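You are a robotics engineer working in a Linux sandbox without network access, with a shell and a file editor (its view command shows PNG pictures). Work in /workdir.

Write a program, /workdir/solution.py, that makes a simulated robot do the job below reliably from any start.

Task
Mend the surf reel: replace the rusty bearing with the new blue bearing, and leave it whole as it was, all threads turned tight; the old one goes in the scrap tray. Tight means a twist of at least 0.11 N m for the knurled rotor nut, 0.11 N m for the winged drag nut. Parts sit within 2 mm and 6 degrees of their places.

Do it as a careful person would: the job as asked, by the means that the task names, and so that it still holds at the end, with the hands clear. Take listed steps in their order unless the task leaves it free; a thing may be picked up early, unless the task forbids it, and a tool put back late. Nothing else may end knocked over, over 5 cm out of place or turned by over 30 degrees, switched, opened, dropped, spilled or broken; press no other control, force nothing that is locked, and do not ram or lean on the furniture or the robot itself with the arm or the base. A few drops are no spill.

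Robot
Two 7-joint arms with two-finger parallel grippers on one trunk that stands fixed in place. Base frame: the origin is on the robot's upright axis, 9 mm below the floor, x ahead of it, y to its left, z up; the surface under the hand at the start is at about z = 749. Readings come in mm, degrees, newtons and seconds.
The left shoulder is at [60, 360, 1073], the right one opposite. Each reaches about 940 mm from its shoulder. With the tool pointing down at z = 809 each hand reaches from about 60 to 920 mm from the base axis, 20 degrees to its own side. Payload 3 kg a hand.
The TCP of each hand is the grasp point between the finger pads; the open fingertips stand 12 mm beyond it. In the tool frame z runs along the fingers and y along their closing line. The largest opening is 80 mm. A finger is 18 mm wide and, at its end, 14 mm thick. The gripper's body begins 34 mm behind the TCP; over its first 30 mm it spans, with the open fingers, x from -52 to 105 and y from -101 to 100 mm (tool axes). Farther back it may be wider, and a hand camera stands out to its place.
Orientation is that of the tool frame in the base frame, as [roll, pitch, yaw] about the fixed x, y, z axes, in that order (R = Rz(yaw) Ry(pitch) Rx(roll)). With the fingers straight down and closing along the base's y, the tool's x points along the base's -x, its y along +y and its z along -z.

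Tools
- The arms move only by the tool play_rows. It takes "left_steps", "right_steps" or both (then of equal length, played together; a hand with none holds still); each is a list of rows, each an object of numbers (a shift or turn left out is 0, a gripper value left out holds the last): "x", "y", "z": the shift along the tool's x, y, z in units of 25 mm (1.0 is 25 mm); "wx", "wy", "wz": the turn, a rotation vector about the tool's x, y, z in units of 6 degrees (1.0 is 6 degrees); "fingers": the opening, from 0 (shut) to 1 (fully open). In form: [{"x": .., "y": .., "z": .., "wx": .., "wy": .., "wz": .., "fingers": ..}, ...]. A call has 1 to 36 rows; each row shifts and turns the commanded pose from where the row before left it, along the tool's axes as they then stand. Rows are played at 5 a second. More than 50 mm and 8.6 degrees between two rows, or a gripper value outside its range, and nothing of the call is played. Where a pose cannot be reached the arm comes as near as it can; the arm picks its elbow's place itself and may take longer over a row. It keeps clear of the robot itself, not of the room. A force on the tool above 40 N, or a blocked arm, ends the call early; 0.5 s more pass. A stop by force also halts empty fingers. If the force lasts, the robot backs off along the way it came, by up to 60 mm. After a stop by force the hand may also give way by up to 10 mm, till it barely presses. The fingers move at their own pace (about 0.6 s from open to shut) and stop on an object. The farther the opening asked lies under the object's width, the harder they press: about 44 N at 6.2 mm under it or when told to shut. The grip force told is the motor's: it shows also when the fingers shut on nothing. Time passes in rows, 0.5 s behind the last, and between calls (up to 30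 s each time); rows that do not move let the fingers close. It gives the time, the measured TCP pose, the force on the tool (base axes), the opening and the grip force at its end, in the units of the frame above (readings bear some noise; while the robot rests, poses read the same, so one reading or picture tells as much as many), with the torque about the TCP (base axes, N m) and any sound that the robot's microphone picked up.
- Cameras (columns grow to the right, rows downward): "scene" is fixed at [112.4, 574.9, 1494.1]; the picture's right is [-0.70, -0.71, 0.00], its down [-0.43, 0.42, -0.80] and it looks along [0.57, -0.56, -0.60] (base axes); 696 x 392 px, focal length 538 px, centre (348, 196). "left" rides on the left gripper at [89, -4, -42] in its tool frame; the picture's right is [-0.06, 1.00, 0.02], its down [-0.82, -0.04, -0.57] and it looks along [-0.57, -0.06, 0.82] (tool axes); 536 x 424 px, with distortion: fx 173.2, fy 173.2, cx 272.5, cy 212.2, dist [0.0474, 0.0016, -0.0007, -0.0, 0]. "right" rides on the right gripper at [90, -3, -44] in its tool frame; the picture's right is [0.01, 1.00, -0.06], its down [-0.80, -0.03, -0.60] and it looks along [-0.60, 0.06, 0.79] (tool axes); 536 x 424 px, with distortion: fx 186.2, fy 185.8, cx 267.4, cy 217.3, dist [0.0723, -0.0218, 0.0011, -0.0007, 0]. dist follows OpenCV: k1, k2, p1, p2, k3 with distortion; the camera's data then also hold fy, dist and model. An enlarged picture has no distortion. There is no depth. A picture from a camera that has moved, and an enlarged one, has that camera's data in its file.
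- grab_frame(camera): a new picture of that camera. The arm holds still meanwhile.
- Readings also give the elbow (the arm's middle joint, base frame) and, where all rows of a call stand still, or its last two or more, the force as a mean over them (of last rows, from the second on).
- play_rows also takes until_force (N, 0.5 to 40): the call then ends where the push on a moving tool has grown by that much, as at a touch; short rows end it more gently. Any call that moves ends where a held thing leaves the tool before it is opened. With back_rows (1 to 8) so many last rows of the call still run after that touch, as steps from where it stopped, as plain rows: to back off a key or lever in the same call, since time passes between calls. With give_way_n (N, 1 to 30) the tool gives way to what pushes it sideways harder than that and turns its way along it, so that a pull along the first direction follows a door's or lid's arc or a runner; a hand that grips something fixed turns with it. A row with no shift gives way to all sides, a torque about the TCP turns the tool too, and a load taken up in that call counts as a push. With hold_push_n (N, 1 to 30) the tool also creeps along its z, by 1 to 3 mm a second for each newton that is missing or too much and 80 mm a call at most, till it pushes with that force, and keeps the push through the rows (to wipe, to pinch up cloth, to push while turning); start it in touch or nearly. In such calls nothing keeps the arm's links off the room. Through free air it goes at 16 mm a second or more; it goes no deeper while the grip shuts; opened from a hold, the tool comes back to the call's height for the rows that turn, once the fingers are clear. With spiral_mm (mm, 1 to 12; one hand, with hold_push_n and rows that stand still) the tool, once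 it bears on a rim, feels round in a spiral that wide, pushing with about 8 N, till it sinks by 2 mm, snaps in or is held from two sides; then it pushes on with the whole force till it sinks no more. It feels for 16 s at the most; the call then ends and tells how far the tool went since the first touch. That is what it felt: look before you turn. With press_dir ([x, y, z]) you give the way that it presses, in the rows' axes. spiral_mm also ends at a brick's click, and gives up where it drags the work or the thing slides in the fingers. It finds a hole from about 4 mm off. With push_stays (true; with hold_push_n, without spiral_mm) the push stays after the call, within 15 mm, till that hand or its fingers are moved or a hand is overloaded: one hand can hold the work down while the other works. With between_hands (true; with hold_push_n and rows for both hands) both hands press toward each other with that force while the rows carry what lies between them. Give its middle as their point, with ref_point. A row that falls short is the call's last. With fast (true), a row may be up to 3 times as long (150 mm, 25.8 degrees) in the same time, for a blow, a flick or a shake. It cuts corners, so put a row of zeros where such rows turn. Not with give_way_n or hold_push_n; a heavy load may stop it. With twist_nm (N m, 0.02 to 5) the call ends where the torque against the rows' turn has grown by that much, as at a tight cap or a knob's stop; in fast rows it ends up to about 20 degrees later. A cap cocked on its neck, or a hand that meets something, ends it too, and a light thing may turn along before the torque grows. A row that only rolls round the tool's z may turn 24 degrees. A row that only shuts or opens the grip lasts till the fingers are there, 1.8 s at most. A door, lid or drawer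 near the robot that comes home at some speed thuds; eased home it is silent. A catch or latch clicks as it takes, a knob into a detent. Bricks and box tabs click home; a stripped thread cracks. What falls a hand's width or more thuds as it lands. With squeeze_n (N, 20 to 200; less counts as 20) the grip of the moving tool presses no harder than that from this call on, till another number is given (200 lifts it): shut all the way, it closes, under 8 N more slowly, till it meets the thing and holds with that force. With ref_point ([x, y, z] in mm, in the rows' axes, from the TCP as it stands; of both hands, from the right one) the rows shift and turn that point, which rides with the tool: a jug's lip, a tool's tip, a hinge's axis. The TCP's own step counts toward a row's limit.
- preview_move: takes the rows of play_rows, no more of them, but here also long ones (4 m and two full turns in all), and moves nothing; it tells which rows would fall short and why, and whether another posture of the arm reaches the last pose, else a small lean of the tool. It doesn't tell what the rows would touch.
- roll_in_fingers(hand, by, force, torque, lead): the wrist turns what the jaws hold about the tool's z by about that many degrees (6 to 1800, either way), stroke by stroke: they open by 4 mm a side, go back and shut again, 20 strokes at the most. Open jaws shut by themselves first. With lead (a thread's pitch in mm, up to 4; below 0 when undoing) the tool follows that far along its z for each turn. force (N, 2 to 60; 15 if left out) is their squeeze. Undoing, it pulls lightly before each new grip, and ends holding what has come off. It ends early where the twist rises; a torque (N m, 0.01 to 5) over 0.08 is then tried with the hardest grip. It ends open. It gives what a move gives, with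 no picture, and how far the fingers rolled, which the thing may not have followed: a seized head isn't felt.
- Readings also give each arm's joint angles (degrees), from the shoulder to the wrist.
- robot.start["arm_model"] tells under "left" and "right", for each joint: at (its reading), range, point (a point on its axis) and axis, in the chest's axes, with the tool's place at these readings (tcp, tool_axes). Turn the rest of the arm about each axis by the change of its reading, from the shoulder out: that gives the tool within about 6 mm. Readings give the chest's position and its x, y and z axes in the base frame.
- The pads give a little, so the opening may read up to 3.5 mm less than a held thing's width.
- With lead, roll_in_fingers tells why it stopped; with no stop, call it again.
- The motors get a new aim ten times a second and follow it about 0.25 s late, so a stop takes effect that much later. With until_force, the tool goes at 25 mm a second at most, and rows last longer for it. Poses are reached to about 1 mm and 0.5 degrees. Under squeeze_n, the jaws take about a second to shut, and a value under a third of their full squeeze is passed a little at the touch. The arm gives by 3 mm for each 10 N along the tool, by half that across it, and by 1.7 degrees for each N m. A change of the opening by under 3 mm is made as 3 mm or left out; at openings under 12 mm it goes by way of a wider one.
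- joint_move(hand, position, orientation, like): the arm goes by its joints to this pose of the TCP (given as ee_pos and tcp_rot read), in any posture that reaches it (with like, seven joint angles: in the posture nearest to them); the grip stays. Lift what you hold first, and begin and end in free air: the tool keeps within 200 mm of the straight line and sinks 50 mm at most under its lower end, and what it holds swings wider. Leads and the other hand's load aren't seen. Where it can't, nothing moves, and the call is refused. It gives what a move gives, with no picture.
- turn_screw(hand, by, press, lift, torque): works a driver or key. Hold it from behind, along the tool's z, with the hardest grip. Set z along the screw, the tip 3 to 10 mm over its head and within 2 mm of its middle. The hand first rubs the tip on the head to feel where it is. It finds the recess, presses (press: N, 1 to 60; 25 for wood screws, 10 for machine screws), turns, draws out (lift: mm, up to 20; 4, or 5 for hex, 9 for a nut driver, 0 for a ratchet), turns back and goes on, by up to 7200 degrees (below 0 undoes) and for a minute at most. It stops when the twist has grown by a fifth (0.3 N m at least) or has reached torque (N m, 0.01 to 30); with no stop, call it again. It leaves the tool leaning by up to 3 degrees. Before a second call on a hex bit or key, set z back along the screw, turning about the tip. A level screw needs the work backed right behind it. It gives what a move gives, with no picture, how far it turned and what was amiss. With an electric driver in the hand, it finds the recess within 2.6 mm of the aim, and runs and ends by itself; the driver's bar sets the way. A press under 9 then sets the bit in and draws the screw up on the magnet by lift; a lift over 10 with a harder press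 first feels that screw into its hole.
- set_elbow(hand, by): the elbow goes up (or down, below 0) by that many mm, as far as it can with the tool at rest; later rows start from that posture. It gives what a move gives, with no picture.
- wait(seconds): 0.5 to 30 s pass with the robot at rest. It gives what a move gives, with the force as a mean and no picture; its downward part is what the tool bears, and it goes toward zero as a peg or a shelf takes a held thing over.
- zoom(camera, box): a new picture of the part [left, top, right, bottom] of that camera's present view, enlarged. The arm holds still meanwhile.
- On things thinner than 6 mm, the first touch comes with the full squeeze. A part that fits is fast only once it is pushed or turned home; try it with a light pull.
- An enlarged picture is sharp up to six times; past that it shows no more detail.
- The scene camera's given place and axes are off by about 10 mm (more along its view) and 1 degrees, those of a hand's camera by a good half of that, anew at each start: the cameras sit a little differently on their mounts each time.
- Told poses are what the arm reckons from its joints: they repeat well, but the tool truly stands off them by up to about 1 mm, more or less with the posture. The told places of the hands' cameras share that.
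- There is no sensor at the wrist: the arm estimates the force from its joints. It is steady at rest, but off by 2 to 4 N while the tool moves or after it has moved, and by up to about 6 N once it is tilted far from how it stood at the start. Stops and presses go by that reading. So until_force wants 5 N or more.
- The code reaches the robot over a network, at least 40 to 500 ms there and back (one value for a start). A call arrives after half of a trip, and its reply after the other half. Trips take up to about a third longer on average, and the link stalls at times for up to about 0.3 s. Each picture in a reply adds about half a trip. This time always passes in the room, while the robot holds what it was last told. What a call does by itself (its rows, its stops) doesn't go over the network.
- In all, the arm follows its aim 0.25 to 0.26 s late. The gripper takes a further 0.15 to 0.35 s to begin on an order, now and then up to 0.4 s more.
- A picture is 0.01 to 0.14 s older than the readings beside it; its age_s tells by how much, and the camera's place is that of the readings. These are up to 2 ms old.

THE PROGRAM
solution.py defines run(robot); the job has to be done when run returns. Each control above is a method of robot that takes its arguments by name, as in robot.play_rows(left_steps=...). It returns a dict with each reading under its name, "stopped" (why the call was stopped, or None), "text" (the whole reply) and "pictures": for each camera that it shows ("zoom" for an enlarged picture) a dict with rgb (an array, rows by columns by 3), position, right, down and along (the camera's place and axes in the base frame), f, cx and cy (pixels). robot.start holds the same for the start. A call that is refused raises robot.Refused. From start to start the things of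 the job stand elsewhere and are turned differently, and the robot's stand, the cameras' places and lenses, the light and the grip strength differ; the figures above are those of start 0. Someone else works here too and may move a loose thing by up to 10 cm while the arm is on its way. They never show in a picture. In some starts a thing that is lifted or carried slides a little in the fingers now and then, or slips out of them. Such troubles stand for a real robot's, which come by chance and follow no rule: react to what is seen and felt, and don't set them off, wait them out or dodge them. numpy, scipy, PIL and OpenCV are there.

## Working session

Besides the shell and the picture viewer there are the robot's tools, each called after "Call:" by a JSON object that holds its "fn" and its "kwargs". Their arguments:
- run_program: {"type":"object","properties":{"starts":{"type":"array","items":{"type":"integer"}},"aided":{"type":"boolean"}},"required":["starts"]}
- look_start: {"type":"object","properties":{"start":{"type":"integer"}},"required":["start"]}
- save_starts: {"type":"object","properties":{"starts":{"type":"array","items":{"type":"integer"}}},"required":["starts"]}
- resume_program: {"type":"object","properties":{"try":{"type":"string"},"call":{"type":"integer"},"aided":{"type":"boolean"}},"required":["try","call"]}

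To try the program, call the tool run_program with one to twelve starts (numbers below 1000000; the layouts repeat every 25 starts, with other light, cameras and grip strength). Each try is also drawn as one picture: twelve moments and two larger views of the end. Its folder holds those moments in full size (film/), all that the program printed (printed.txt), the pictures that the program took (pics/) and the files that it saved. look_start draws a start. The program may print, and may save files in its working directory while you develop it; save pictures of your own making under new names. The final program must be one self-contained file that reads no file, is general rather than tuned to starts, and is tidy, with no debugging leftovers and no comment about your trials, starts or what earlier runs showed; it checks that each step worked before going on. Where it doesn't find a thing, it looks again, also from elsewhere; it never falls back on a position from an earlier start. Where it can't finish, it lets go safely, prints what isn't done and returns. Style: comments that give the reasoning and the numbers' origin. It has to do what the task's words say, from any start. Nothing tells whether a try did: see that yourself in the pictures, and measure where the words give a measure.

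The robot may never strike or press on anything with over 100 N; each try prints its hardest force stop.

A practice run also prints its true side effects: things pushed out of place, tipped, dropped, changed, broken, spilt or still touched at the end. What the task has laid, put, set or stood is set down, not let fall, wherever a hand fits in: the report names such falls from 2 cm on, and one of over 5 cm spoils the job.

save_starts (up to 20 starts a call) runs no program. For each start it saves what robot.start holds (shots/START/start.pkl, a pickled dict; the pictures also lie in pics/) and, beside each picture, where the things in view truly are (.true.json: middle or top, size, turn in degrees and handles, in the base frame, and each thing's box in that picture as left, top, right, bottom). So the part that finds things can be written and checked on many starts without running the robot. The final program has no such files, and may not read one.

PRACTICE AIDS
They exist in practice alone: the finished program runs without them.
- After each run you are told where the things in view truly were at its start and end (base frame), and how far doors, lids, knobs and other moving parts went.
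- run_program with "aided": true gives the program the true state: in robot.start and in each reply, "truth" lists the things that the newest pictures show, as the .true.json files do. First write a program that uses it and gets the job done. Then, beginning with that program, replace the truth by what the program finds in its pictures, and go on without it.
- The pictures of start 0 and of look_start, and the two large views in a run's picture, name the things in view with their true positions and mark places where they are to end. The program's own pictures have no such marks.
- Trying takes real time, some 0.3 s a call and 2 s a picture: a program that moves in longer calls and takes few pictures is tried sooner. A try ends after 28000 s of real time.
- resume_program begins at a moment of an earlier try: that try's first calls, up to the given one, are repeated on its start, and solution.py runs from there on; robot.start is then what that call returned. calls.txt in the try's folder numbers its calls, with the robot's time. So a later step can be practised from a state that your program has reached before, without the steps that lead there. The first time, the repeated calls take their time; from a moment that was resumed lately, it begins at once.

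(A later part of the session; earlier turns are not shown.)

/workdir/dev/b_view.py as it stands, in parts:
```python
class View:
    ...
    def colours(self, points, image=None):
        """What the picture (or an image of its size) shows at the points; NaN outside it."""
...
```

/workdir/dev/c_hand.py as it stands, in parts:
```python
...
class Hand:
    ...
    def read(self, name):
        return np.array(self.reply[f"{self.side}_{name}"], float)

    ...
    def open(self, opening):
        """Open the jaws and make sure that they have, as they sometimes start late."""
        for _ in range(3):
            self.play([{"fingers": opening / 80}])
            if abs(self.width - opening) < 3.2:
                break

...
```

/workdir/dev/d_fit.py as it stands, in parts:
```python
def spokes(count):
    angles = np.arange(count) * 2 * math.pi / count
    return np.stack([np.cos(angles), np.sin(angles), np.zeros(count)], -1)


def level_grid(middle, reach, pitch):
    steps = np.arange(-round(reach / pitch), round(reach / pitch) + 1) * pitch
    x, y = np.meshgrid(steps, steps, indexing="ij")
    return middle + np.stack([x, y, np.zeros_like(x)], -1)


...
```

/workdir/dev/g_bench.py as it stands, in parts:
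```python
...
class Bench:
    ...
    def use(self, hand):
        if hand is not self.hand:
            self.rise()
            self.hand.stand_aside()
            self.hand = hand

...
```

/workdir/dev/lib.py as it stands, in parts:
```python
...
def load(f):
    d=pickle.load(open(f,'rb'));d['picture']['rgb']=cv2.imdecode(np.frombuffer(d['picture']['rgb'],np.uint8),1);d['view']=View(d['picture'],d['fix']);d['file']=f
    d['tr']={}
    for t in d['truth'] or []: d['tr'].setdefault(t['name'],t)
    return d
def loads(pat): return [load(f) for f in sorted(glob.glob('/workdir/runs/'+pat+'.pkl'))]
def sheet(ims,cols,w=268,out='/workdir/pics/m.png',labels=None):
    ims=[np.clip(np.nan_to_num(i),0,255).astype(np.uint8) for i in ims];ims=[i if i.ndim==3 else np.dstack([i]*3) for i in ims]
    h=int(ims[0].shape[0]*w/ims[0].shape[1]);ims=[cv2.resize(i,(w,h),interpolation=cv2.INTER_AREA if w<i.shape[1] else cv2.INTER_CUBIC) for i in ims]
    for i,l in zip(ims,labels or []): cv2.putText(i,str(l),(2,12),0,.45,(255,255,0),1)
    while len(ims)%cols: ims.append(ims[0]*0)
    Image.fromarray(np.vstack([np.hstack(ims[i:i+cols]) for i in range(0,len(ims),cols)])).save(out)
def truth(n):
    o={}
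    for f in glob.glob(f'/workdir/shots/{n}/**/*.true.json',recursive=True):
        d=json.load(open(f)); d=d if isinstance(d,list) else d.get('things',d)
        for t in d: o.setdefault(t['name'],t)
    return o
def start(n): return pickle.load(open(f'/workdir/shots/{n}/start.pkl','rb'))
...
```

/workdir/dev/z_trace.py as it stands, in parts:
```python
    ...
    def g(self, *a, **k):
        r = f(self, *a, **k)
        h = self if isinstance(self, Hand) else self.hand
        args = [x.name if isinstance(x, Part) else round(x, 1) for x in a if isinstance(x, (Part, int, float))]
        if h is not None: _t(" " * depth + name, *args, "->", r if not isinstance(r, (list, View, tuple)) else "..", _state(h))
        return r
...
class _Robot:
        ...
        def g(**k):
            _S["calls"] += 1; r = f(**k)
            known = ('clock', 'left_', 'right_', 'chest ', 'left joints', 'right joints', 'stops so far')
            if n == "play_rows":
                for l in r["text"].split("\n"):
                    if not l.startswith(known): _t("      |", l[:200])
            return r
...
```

```bash
cd /workdir; awk '/take off the rotor nut/,0' runs/050_start7/trace.txt | cut -c1-175 | sed 's/ j=.*//; s/ err=\[[^]]*\]//' | grep -v -E "travel|feel|settle" | head -64; awk '/feel the shaft/,/take off the rotor nut/' runs/050_start7/trace.txt | cut -c1-175 | sed 's/ j=.*//; s/ err=\[[^]]*\]//' | grep -v -E "travel|feel ->|settle"
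```

```text
===== take off the rotor nut
    move -> True #162 t=266.0 r at=[  0.   -0.6 143.9] y=95 l=25 w=24.2 F=[-0.2  1.3  1.6] Tz=0.1
    move 95.0 25 -> True #165 t=269.8 r at=[ -0.4   0.4 119.5] y=95 l=25 w=24.2 F=[-0.1  1.1  2.2] Tz=0.13
      | stopped in row 8 (right hand): the force on the tool changed by as much as was asked; the commanded pose now lies on the row's line, as far along as the tool got
    move 95.0 25 -> False #166 t=272.1 r at=[  0.1   0.3 115.8] y=95 l=25 w=24.2 F=[-1.5  0.1  3. ] Tz=0.1
    move 95.0 25 -> True #167 t=272.9 r at=[  0.   -0.4 119.2] y=95 l=25 w=24.2 F=[0.3 1.  1.9] Tz=0.07
      | stopped in row 7 (right hand): the force on the tool changed by as much as was asked; the commanded pose now lies on the row's line, as far along as the tool got
    move 95.0 25 -> False #168 t=275.0 r at=[  0.4  -0.3 115.3] y=95 l=25 w=24.2 F=[-1.6 -0.5  2.2] Tz=0.07
    move 50.0 25 -> True #169 t=276.8 r at=[ -0.5  -0.  115.8] y=50 l=25 w=24.2 F=[ 0.9 -2.3  1.7] Tz=0.17
    grip rotor nut -> True #170 t=278.0 r at=[ -0.3   0.1 115.8] y=50 l=25 w=18.8 F=[ 3.3 -1.1  2.1] Tz=0.15
      | right hand out of reach, approached as far as the arm can: row 11 (row 11: the arm is stretched; short by 2.0 mm and 4.0 degrees)
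    move 140.0 -> False #171 t=280.9 r at=[ -0.   -0.3 116.2] y=129 l=25 w=19.2 F=[12.9  3.2  2.8] Tz=0.04
    move 50.0 25 -> True #173 t=285.8 r at=[ -2.2  -0.3 114. ] y=50 l=25 w=25.2 F=[-0.6  2.   1.8] Tz=-0.1
    grip rotor nut -> True #176 t=288.5 r at=[  0.1   0.2 115.9] y=50 l=25 w=19.2 F=[-0.9  1.1  2.3] Tz=-0.09
      | right hand out of reach, approached as far as the arm can: row 11 (row 11: the arm is stretched; short by 1.0 mm and 6.0 degrees)
    move 140.0 -> False #177 t=291.6 r at=[ -0.5   0.1 116.3] y=127 l=25 w=19.2 F=[-1.3  1.6  3.9] Tz=0.05
    move 50.0 25 -> True #179 t=296.1 r at=[  0.3  -0.4 115.6] y=50 l=25 w=25.2 F=[-0.5  0.1  2.9] Tz=-0.06
    grip rotor nut -> True #180 t=297.3 r at=[  0.2  -0.1 115.7] y=50 l=25 w=19.2 F=[-2.1  0.1  2.3] Tz=-0.04
      | right hand out of reach, approached as far as the arm can: row 11 (row 11: the arm is stretched; short by 1.0 mm and 5.0 degrees)
    move 140.0 -> False #181 t=300.1 r at=[  0.   -0.2 116.1] y=127 l=25 w=19.0 F=[-1.4  3.   4.2] Tz=0.02
    move 50.0 25 -> True #183 t=304.6 r at=[ -0.4  -0.7 115.6] y=50 l=25 w=25.0 F=[-0.3  0.8  1.4] Tz=0.13
    grip rotor nut -> True #186 t=307.5 r at=[ -0.1   0.1 115.6] y=50 l=25 w=19.0 F=[-2.9  1.5  1.6] Tz=0.08
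      | right hand out of reach, approached as far as the arm can: row 11 (row 11: the arm is stretched; short by 1.0 mm and 5.0 degrees)
    move 140.0 -> False #187 t=310.3 r at=[ -0.2  -0.3 116. ] y=127 l=25 w=19.0 F=[1.7 3.6 2.3] Tz=0.16
    move 50.0 25 -> True #189 t=314.4 r at=[ -0.2  -0.8 115.6] y=50 l=25 w=25.0 F=[1.6 1.1 2.2] Tz=0.13
    grip rotor nut -> True #191 t=316.3 r at=[  0.1   0.2 115.4] y=50 l=25 w=19.2 F=[1.4 1.3 3.2] Tz=0.11
      | right hand out of reach, approached as far as the arm can: row 11 (row 11: the arm is stretched; short by 0.0 mm and 5.0 degrees)
    move 140.0 -> False #192 t=319.1 r at=[ -0.4   0.  115.9] y=127 l=25 w=19.2 F=[0.  1.  3.3] Tz=-0.1
    move 50.0 25 -> True #194 t=323.3 r at=[  1.   -0.4 115.9] y=50 l=25 w=25.2 F=[-7.3 -4.4  7.8] Tz=0.0
    grip rotor nut -> True #196 t=325.4 r at=[ -0.3  -0.2 115.3] y=50 l=25 w=19.2 F=[-0.6  1.4  2.5] Tz=-0.01
      | right hand out of reach, approached as far as the arm can: row 11 (row 11: the arm is stretched; short by 1.0 mm and 5.0 degrees)
    move 140.0 -> False #197 t=328.2 r at=[ -0.1  -0.4 115.9] y=128 l=25 w=19.2 F=[ 7.4  5.  -0.1] Tz=0.05
    move 50.0 25 -> True #199 t=332.8 r at=[ -0.4  -0.4 115.9] y=50 l=25 w=25.2 F=[0.9 1.1 0.2] Tz=0.05
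    grip rotor nut -> True #200 t=334.0 r at=[ -0.3  -0.1 115.6] y=50 l=25 w=19.0 F=[ 1.3  0.3 -0.3] Tz=0.03
      | right hand out of reach, approached as far as the arm can: row 11 (row 11: the arm is stretched; short by 1.0 mm and 4.0 degrees)
    move 140.0 -> False #201 t=336.9 r at=[  0.   -0.4 115.8] y=128 l=25 w=19.0 F=[15.6  6.8  0.9] Tz=0.14
    move 50.0 25 -> True #203 t=342.0 r at=[ -1.9  -0.9 115.6] y=50 l=25 w=25.0 F=[1.1 2.2 0.6] Tz=0.08
    grip rotor nut -> True #206 t=344.9 r at=[ -0.1   0.  116. ] y=50 l=25 w=19.2 F=[-0.8  0.   1.2] Tz=0.03
      | right hand out of reach, approached as far as the arm can: row 11 (row 11: the arm is stretched; short by 1.0 mm and 6.0 degrees)
    move 140.0 -> False #207 t=347.7 r at=[ -0.4  -0.  116.4] y=126 l=25 w=19.2 F=[1.5 2.5 2. ] Tz=0.04
    move 50.0 25 -> True #209 t=351.9 r at=[ -0.1  -0.2 115.1] y=50 l=25 w=25.2 F=[-1.1 -0.3  3.4] Tz=-0.13
    grip rotor nut -> True #210 t=353.1 r at=[  0.    0.2 115.4] y=50 l=25 w=19.2 F=[-4.3 -0.1  3.6] Tz=-0.13
      | right hand out of reach, approached as far as the arm can: row 11 (row 11: the arm is stretched; short by 1.0 mm and 5.0 degrees)
    move 140.0 -> False #211 t=356.0 r at=[ -0.1  -0.1 115.9] y=127 l=25 w=19.2 F=[3.3 2.5 2.1] Tz=0.05
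    move 50.0 25 -> True #213 t=360.1 r at=[ -0.5  -0.6 114.7] y=50 l=25 w=25.2 F=[-1.4 -0.4  3.9] Tz=0.0
    grip rotor nut -> True #217 t=363.8 r at=[ -0.1  -0.2 115.6] y=50 l=25 w=19.0 F=[-1.   0.7  2.4] Tz=-0.11
      | right hand out of reach, approached as far as the arm can: row 11 (row 11: the arm is stretched; short by 2.0 mm and 4.0 degrees)
    move 140.0 -> False #218 t=366.7 r at=[  0.1  -0.2 116.2] y=129 l=25 w=19.0 F=[8.  4.6 1.8] Tz=0.07
    move 50.0 25 -> True #220 t=371.9 r at=[ -1.4   0.1 116.2] y=50 l=25 w=25.0 F=[-1.1  0.2  2.7] Tz=-0.14
    grip rotor nut -> True #223 t=374.7 r at=[  0.    0.1 115.8] y=50 l=25 w=19.2 F=[-2.4  0.6  0.8] Tz=-0.17
      | right hand out of reach, approached as far as the arm can: row 11 (row 11: the arm is stretched; short by 1.0 mm and 6.0 degrees)
    move 140.0 -> False #224 t=377.6 r at=[ -0.3  -0.1 116.3] y=127 l=25 w=19.2 F=[6.2 6.4 1.8] Tz=0.02
    move 50.0 25 -> True #226 t=382.9 r at=[  0.1  -0.6 115.6] y=50 l=25 w=25.2 F=[0.5 0.  1.7] Tz=-0.01
    grip rotor nut -> True #227 t=384.1 r at=[ -0.1  -0.2 115.7] y=50 l=25 w=19.5 F=[-0.1  1.3  0.3] Tz=-0.02
      | right hand out of reach, approached as far as the arm can: row 11 (row 11: the arm is stretched; short by 1.0 mm and 5.0 degrees)
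    move 140.0 -> False #228 t=387.0 r at=[ -0.3  -0.3 116. ] y=127 l=25 w=19.5 F=[7.9 5.8 0.9] Tz=0.09
    move 50.0 25 -> True #230 t=392.1 r at=[ -0.7  -0.6 115.3] y=50 l=25 w=25.5 F=[0.5 0.3 0.3] Tz=0.01
    grip rotor nut -> True #232 t=394.1 r at=[ -0.2  -0.1 115.4] y=50 l=25 w=19.5 F=[-2.1  0.5  2. ] Tz=0.01
      | right hand out of reach, approached as far as the arm can: row 11 (row 11: the arm is stretched; short by 2.0 mm and 5.0 degrees)
    move 140.0 -> False #233 t=396.9 r at=[ -0.1  -0.2 116. ] y=127 l=25 w=19.2 F=[3.9 5.5 1.6] Tz=0.15
    move 50.0 25 -> True #235 t=401.7 r at=[ -1.5  -0.5 116.1] y=50 l=25 w=25.2 F=[-0.5  1.7  3. ] Tz=-0.06
    grip rotor nut -> True #238 t=404.3 r at=[  0.    0.1 115.4] y=50 l=25 w=19.2 F=[-1.5  2.3  1.8] Tz=0.03
      | right hand out of reach, approached as far as the arm can: row 11 (row 11: the arm is stretched; short by 1.0 mm and 5.0 degrees)
    move 140.0 -> False #239 t=407.2 r at=[ -0.1  -0.3 116.2] y=128 l=25 w=19.0 F=[2.8 1.8 2.3] Tz=0.04
===== feel the shaft
    move -> True #100 t=176.8 r at=[ -0.    0.5 170.4] y=90 l=0 w=0.0 F=[-0.5  0.6  2.4] Tz=0.11
      | stopped in row 9 (right hand): the force on the tool changed by as much as was asked; the commanded pose now lies on the row's line, as far along as the tool got
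    move 90 0.0 -> False #101 t=179.2 r at=[ -0.    0.3 165.9] y=90 l=0 w=0.0 F=[-0.3 -0.4  1.7] Tz=0.12
    move 90 0.0 -> True #102 t=180.1 r at=[ -0.1   0.4 169.1] y=90 l=0 w=0.0 F=[-0.1 -0.9  2.8] Tz=0.05
      | stopped in row 8 (right hand): the force on the tool changed by as much as was asked; the commanded pose now lies on the row's line, as far along as the tool got
    move 90 0.0 -> False #103 t=182.3 r at=[ -0.2   0.5 166. ] y=90 l=0 w=0.0 F=[-1.  -0.6  2.1] Tz=-0.01
    move 90.0 0 -> True #104 t=183.2 r at=[  0.6  -0.5 170.3] y=90 l=0 w=0.0 F=[0.  0.3 1.1] Tz=-0.05
    move 90.0 0 -> True #106 t=185.0 r at=[  0.3  -0.4 157.4] y=90 l=0 w=16.0 F=[0.7 0.  2.3] Tz=0.03
    roll 0.0 -> True #107 t=185.8 r at=[  0.4  -0.6 157.7] y=90 l=0 w=16.0 F=[0.5 0.5 2.7] Tz=0.04
    move 90.0 0 -> True #116 t=194.2 r at=[ -0.3   0.7 158.2] y=90 l=0 w=16.5 F=[-0.5 -0.9  1.1] Tz=-0.01
    roll -90.0 -> True #117 t=195.8 r at=[ -0.3   0.2 158.6] y=0 l=0 w=16.5 F=[0.4 0.9 4.1] Tz=-0.02
    move 0.0 0 -> True #126 t=204.2 r at=[ -0.4  -0.1 158.4] y=0 l=0 w=16.5 F=[-1.6  0.1  2.2] Tz=-0.03
    roll 180.0 -> True #127 t=206.6 r at=[ -0.4   0.7 157.8] y=180 l=0 w=16.5 F=[-0.1  0.1  2.1] Tz=-0.04
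===== take off the shim
    move -> True #138 t=220.3 r at=[  0.1  -0.2 137.1] y=95 l=0 w=30.5 F=[0.6 1.7 0.6] Tz=0.0
    move 95.0 0.0 -> True #139 t=221.5 r at=[  0.3  -0.3 126.3] y=95 l=0 w=30.5 F=[1.5 0.4 2. ] Tz=0.09
    grip shim 200 -> True #140 t=222.7 r at=[  0.2  -0.4 126.6] y=95 l=0 w=20.5 F=[ 0.5 -0.7  2.2] Tz=0.1
  pick shim 95.0 -> True #140 t=222.7 r at=[  0.2   0.  127. ] y=95 l=0 w=20.5 F=[ 0.5 -0.7  2.2] Tz=0.1
    move 95.0 0.0 -> True #141 t=225.1 r at=[  0.3   0.3 172.4] y=95 l=0 w=20.5 F=[0.4 0.9 2.2] Tz=-0.02
    move -> True #143 t=230.8 r at=[-119.4   21.4   29.7] y=0 l=0 w=20.5 F=[0.2 0.9 3.1] Tz=-0.01
    move 0.0 0.0 -> True #145 t=233.8 r at=[-120.4   20.1   -0.1] y=0 l=0 w=20.5 F=[-1.7  0.2  4.8] Tz=0.2
  set_down shim -> True #146 t=235.0 r at=[-120.5   20.3   -0.4] y=0 l=0 w=30.5 F=[-1.5  1.   3.7] Tz=0.18
===== take off the clicker gear
    move -> True #149 t=241.7 r at=[  0.   -0.6 130.2] y=95 l=0 w=24.5 F=[-0.1 -0.1  1.6] Tz=0.13
    move 95.0 0.0 -> True #152 t=244.6 r at=[ -0.4   0.1 121.4] y=95 l=0 w=24.5 F=[1.  0.  1.4] Tz=0.16
    grip clicker gear 200 -> True #153 t=245.8 r at=[ -0.4   0.1 120.4] y=95 l=0 w=14.2 F=[1.5 0.7 1.1] Tz=0.13
  pick clicker gear 95.0 -> True #153 t=245.8 r at=[ -0.4  -0.  121. ] y=95 l=0 w=14.2 F=[1.5 0.7 1.1] Tz=0.13
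    move 95.0 0.0 -> True #154 t=248.6 r at=[  0.3   0.2 172.8] y=95 l=0 w=14.2 F=[1.6 1.1 1.1] Tz=0.07
    move -> True #156 t=254.2 r at=[-180.6   31.4   28.8] y=0 l=0 w=14.2 F=[0.4 1.6 1.7] Tz=0.08
    move 0.0 0.0 -> True #158 t=258.0 r at=[-179.6   30.5    0.1] y=0 l=0 w=14.2 F=[0.4 0.7 1.6] Tz=0.02
  set_down clicker gear -> True #159 t=259.2 r at=[-179.7   30.4   -0.1] y=0 l=0 w=24.2 F=[-0.3  0.9  3.4] Tz=0.01
===== take off the rotor nut
```

```bash
cd /workdir; cat > /tmp/t.py <<'E'
exec(open('/workdir/dev/lib.py').read())
t=truth(4)
for k,v in t.items(): print(k,v.get('centre') or v.get('top'),v['size'],v.get('foot_top_z'))
for n in range(12):
    t=truth(n);b=np.array(t['blue bearing']['centre'])
    o=sorted((round(np.linalg.norm((np.array(v.get('centre') or v.get('top'))-b)[:2])),k) for k,v in t.items() if k!='blue bearing')
    print(n,o[:3])
D=loads('04[789]_start*/v*map*')
sheet([np.rot90(d['view'].colours(level_grid(np.r_[d['tr']['winged drag nut']['centre'][:2],d['tr']['blue bearing']['centre'][2]-5],400,2)),2) for d in D[:6]+D[-2:]],4,400,labels=[d['file'][14:26] for d in D[:6]+D[-2:]])
E
python3 /tmp/t.py
```

```text
blue bearing [756.0, 271.0, 737.0] [22.0, 22.0, 11.0] [732.0, 743.0]
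surf reel rotor [778.0, 163.0, 844.0] [80.0, 64.0, 56.0] [816.0, 872.0]
surf reel spool [770.0, 162.0, 864.0] [57.0, 57.0, 49.0] [840.0, 889.0]
winged drag nut [770.0, 162.0, 898.0] [34.0, 34.0, 19.0] [889.0, 908.0]
scrap tray [699.0, -6.0, 736.0] [92.0, 72.0] None
0 [(147, 'surf reel spool'), (147, 'winged drag nut'), (155, 'surf reel rotor')]
1 [(125, 'scrap tray'), (137, 'surf reel spool'), (137, 'winged drag nut')]
2 [(122, 'surf reel spool'), (122, 'winged drag nut'), (131, 'surf reel rotor')]
3 [(148, 'surf reel spool'), (148, 'winged drag nut'), (155, 'surf reel rotor')]
4 [(110, 'surf reel rotor'), (110, 'surf reel spool'), (110, 'winged drag nut')]
5 [(122, 'surf reel spool'), (122, 'winged drag nut'), (123, 'surf reel rotor')]
6 [(135, 'surf reel rotor'), (141, 'surf reel spool'), (141, 'winged drag nut')]
7 [(173, 'surf reel spool'), (173, 'winged drag nut'), (181, 'surf reel rotor')]
8 [(114, 'surf reel rotor'), (116, 'surf reel spool'), (116, 'winged drag nut')]
9 [(175, 'surf reel spool'), (175, 'winged drag nut'), (179, 'surf reel rotor')]
10 [(130, 'surf reel spool'), (130, 'winged drag nut'), (138, 'surf reel rotor')]
11 [(46, 'red pawl'), (177, 'scrap tray'), (277, 'surf reel spool')]
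```

View /workdir/pics/m.png

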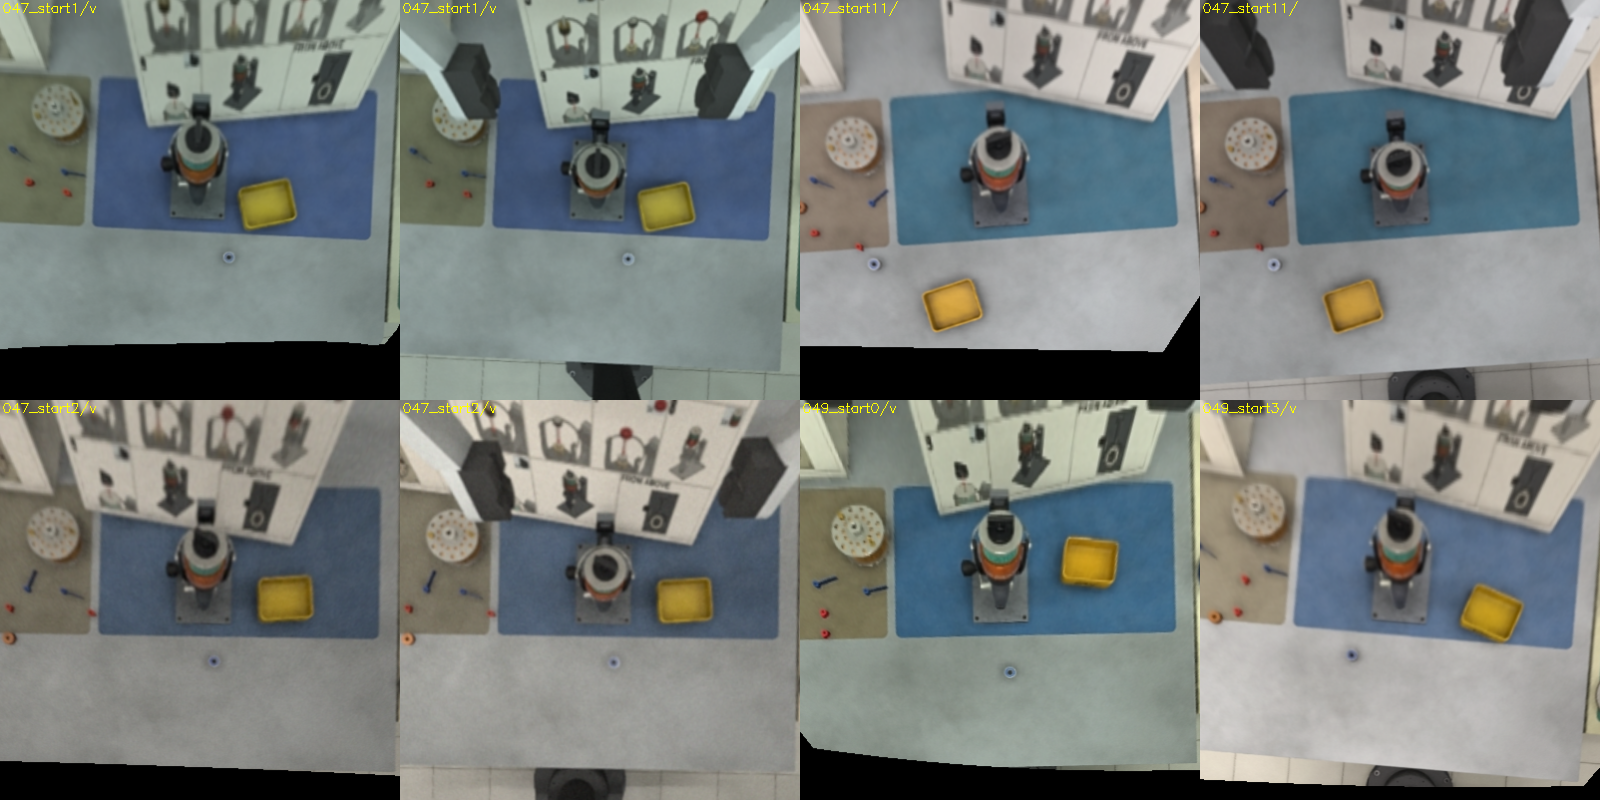

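```bash
cd /workdir; cat > /tmp/t.py <<'E'
exec(open('/workdir/dev/lib.py').read())
sheet([start(n)['pictures']['scene']['rgb'] for n in (6,8,4,1)],2,760)
E
python3 /tmp/t.py; ls runs/047_start6 runs/048_start6 runs/049_start0| tr '\n' ' '
```

```text
runs/047_start6: calls.txt film film.png pics printed.txt solution.py truth.pkl v000_cal.pkl v001_cal.pkl v002_cal.pkl v003_cal.pkl v004_cal.pkl v005_cal.pkl v006_cal.pkl v007_cal.pkl v008_cal.pkl v009_map.pkl v010_map.pkl v011_blue.pkl v012_blue.pkl v013_tray.pkl  runs/048_start6: calls.txt film film.png pics printed.txt solution.py v000_cal.pkl v001_two.pkl v002_cal.pkl v003_two.pkl v004_cal.pkl v005_two.pkl v006_cal.pkl v007_two.pkl v008_cal.pkl v009_two.pkl v010_cal.pkl v011_two.pkl v012_cal.pkl v013_two.pkl v014_cal.pkl v015_two.pkl v016_cal.pkl v017_two.pkl v018_map.pkl v019_blue.pkl v020_blue.pkl v021_tray.pkl  runs/049_start0: A.pk calls.txt film film.png pics printed.txt solution.py v000_cal.pkl v001_cal.pkl v002_cal.pkl v003_cal.pkl v004_cal.pkl v005_cal.pkl v006_stand.pkl v007_stand.pkl v008_x.pkl v009_x.pkl v010_stand.pkl v011_x.pkl v012_stand.pkl v013_map.pkl 
```

View /workdir/pics/m.png

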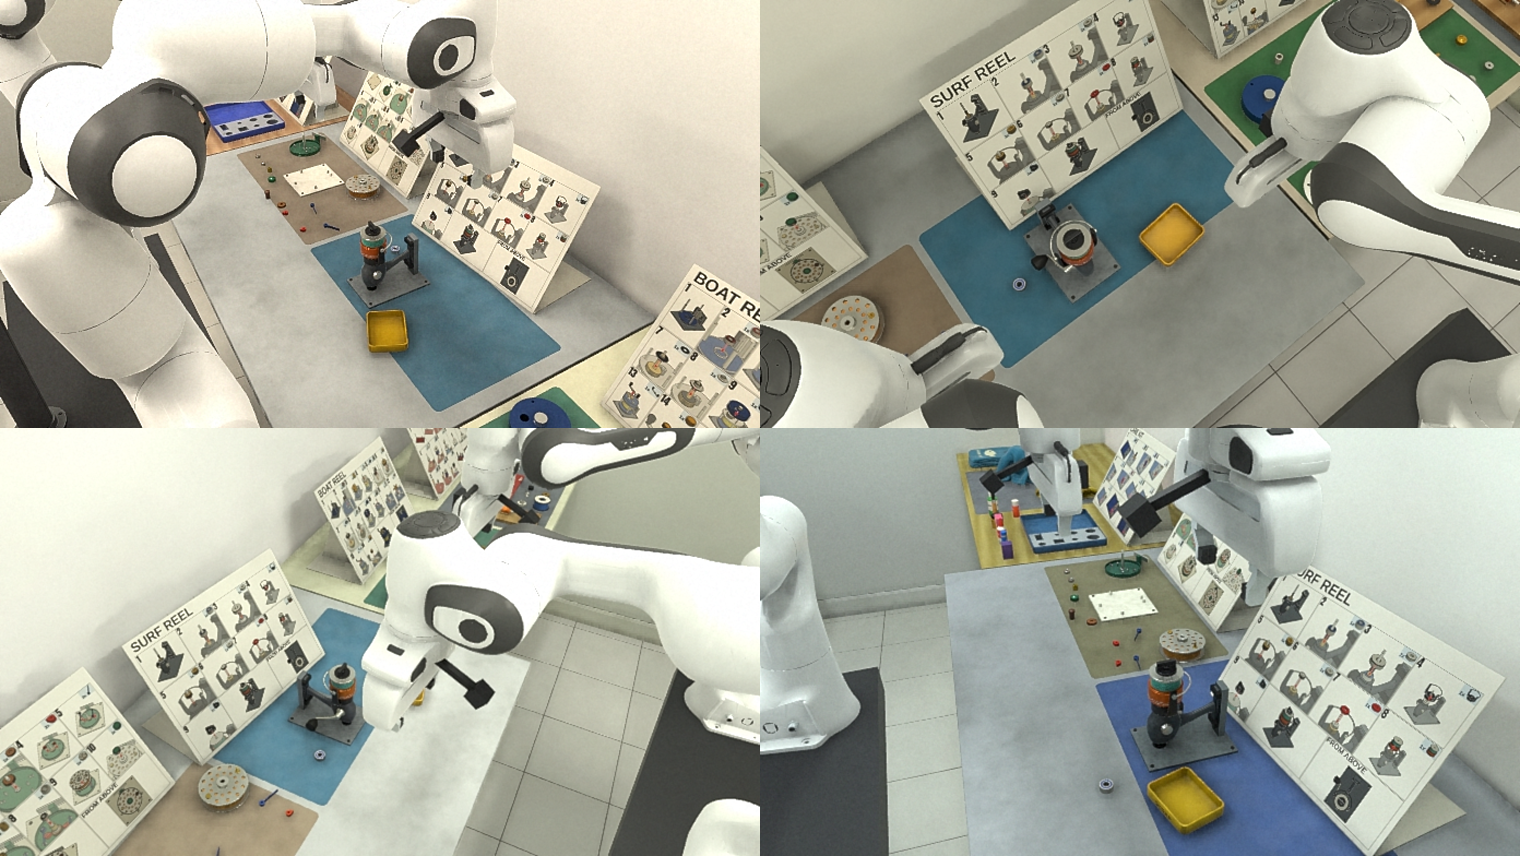

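```bash
cd /workdir; cat > /tmp/t.py <<'E'
exec(open('/workdir/dev/lib.py').read())
import matplotlib; matplotlib.use('Agg')
E
python3 /tmp/t.py 2>&1 | tail -1; cat > /tmp/t.py <<'E'
exec(open('/workdir/dev/lib.py').read())
D=loads('050_start1/v*tab*');ax=np.array([621.7,60.2,740.4])
P=[(-123.7,-60.2,11),(-200,-80,10),(-210,100,22),(-110,180,13),(-170,160,6),(-120,120,5),(-200,10,48.7),(-120,50,5)]
ims=[]
for i,d in enumerate(D):
    c=ax+P[i//2];v=d['view'];R=30 if i//2 in (2,6) else 20 if i//2 in (1,7) else 15
    ims.append(v.colours(level_grid(c,R,R/150)))
    if i%2==0:
        rs=np.arange(2,R,.5);pr=np.array([v.colours(c+spokes(60)*r).mean(0) for r in rs]);g=np.linalg.norm(np.gradient(pr,axis=0),axis=1)
        print(d['tag'],[(float(rs[k]),int(g[k])) for k in range(1,len(g)-1) if g[k]>max(g[k-1],g[k+1],4)],v.colours(c+spokes(60)*[7.7,11,14,8,5.3,7,15,12][i//2]).mean(0),np.median(v.rgb,(0,1)))
sheet(ims,6,250)
E
python3 /tmp/t.py
```

```text
ModuleNotFoundError: No module named 'matplotlib'
tab blue bearing [(5.5, 63), (6.5, 52), (9.0, 52), (11.0, 40)] [ 52.42  95.82 168.86] [132. 146. 143.]
tab retainer [(6.0, 58), (15.5, 34)] [207.12 224.44 210.03] [154. 170. 167.]
tab rotor [(3.5, 8), (6.0, 19), (23.0, 19), (29.0, 16)] [48.86 53.75 53.72] [136. 150. 146.]
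tab rotor nut [(3.0, 4), (4.5, 33), (6.0, 27), (10.0, 16), (11.0, 14)] [180.01 166.85  68.01] [150. 165. 162.]
tab clicker gear [(4.0, 41), (8.5, 21), (11.5, 6)] [198.5  214.54 200.84] [150. 165. 162.]
tab shim [(3.0, 23), (10.0, 21), (11.5, 16)] [186.97  60.21  59.86] [144. 159. 155.]
tab spool [(3.5, 64), (27.0, 34)] [175.14 189.89 177.4 ] [140. 154. 151.]
tab drag nut [(5.0, 4), (16.5, 15), (17.5, 21)] [37.54 41.41 39.74] [124. 136. 134.]
```

View /workdir/pics/m.png

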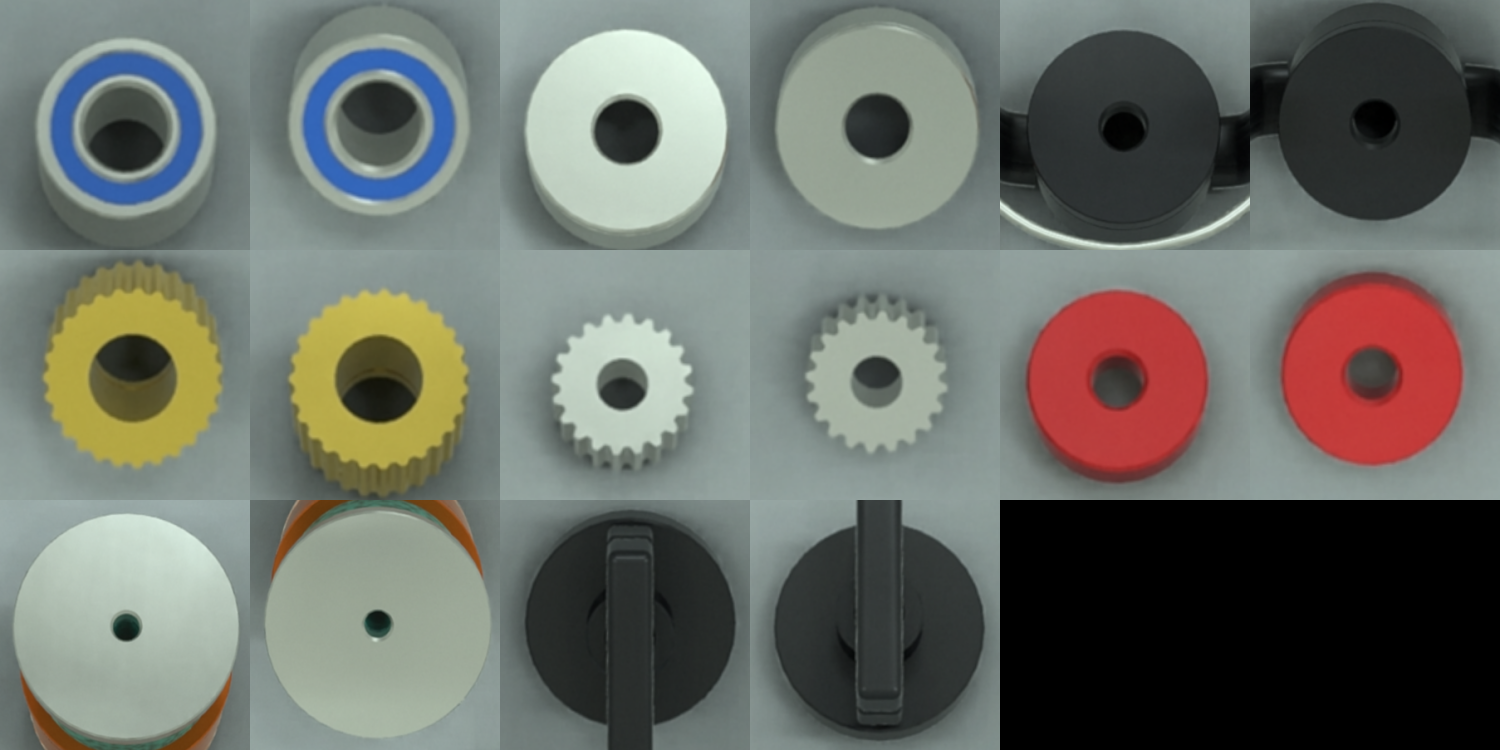

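```bash
cd /workdir; cat > /tmp/t.py <<'E'
exec(open('/workdir/dev/lib.py').read())
ims=[];L=[]
for f in sorted(glob.glob('/workdir/runs/0[234]*/v*.pkl')):
    try: d=load(f)
    except Exception as e: continue
    if 'rusty bearing' in d['tr'] and d['kind']=='zoom': print(f); 
import collections
print(collections.Counter(f.split('/')[3] for f in glob.glob('/workdir/runs/*/pics/*zoom*.png')))
E
python3 /tmp/t.py | tail -20; ls runs/050_start1/film runs/050_start1/pics | tr '\n' ' '
```

```text
Counter({'050_start1': 36, '048_start7': 21, '048_start11': 21, '048_start6': 21, '048_start4': 21, '047_start1': 12, '047_start2': 12, '047_start6': 12, '047_start4': 11, '047_start7': 11, '047_start11': 11, '049_start0': 10, '049_start3': 10, '050_start7': 8, '003_start0': 3})
runs/050_start1/film: 00_0s.png 01_50s.png 02_88s.png 03_145s.png 04_225s.png 05_348s.png 06_479s.png 07_658s.png 08_810s.png 09_1001s.png 10_1170s.png 11_1428s.png  runs/050_start1/pics: 000_left.json 000_left.png 000_right.json 000_right.png 000_scene.json 000_scene.png 005_zoom.json 005_zoom.png 008_zoom.json 008_zoom.png 012_zoom.json 012_zoom.png 015_zoom.json 015_zoom.png 019_zoom.json 019_zoom.png 022_zoom.json 022_zoom.png 027_left.json 027_left.png 425_zoom.json 425_zoom.png 428_zoom.json 428_zoom.png 465_left.json 465_left.png 505_zoom.json 505_zoom.png 508_zoom.json 508_zoom.png 521_zoom.json 521_zoom.png 545_zoom.json 545_zoom.png 548_zoom.json 548_zoom.png 559_zoom.json 559_zoom.png 572_zoom.json 572_zoom.png 575_zoom.json 575_zoom.png 590_zoom.json 590_zoom.png 603_zoom.json 603_zoom.png 606_zoom.json 606_zoom.png 618_zoom.json 618_zoom.png 775_zoom.json 775_zoom.png 778_zoom.json 778_zoom.png 791_zoom.json 791_zoom.png 794_zoom.json 794_zoom.png 797_zoom.json 797_zoom.png 800_zoom.json 800_zoom.png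 811_zoom.json 811_zoom.png 824_zoom.json 824_zoom.png 827_zoom.json 827_zoom.png 837_zoom.json 837_zoom.png 850_zoom.json 850_zoom.png 853_zoom.json 853_zoom.png 868_zoom.json 868_zoom.png 881_zoom.json 881_zoom.png 884_zoom.json 884_zoom.png 895_zoom.json 895_zoom.png 967_left.json 967_left.png 
```

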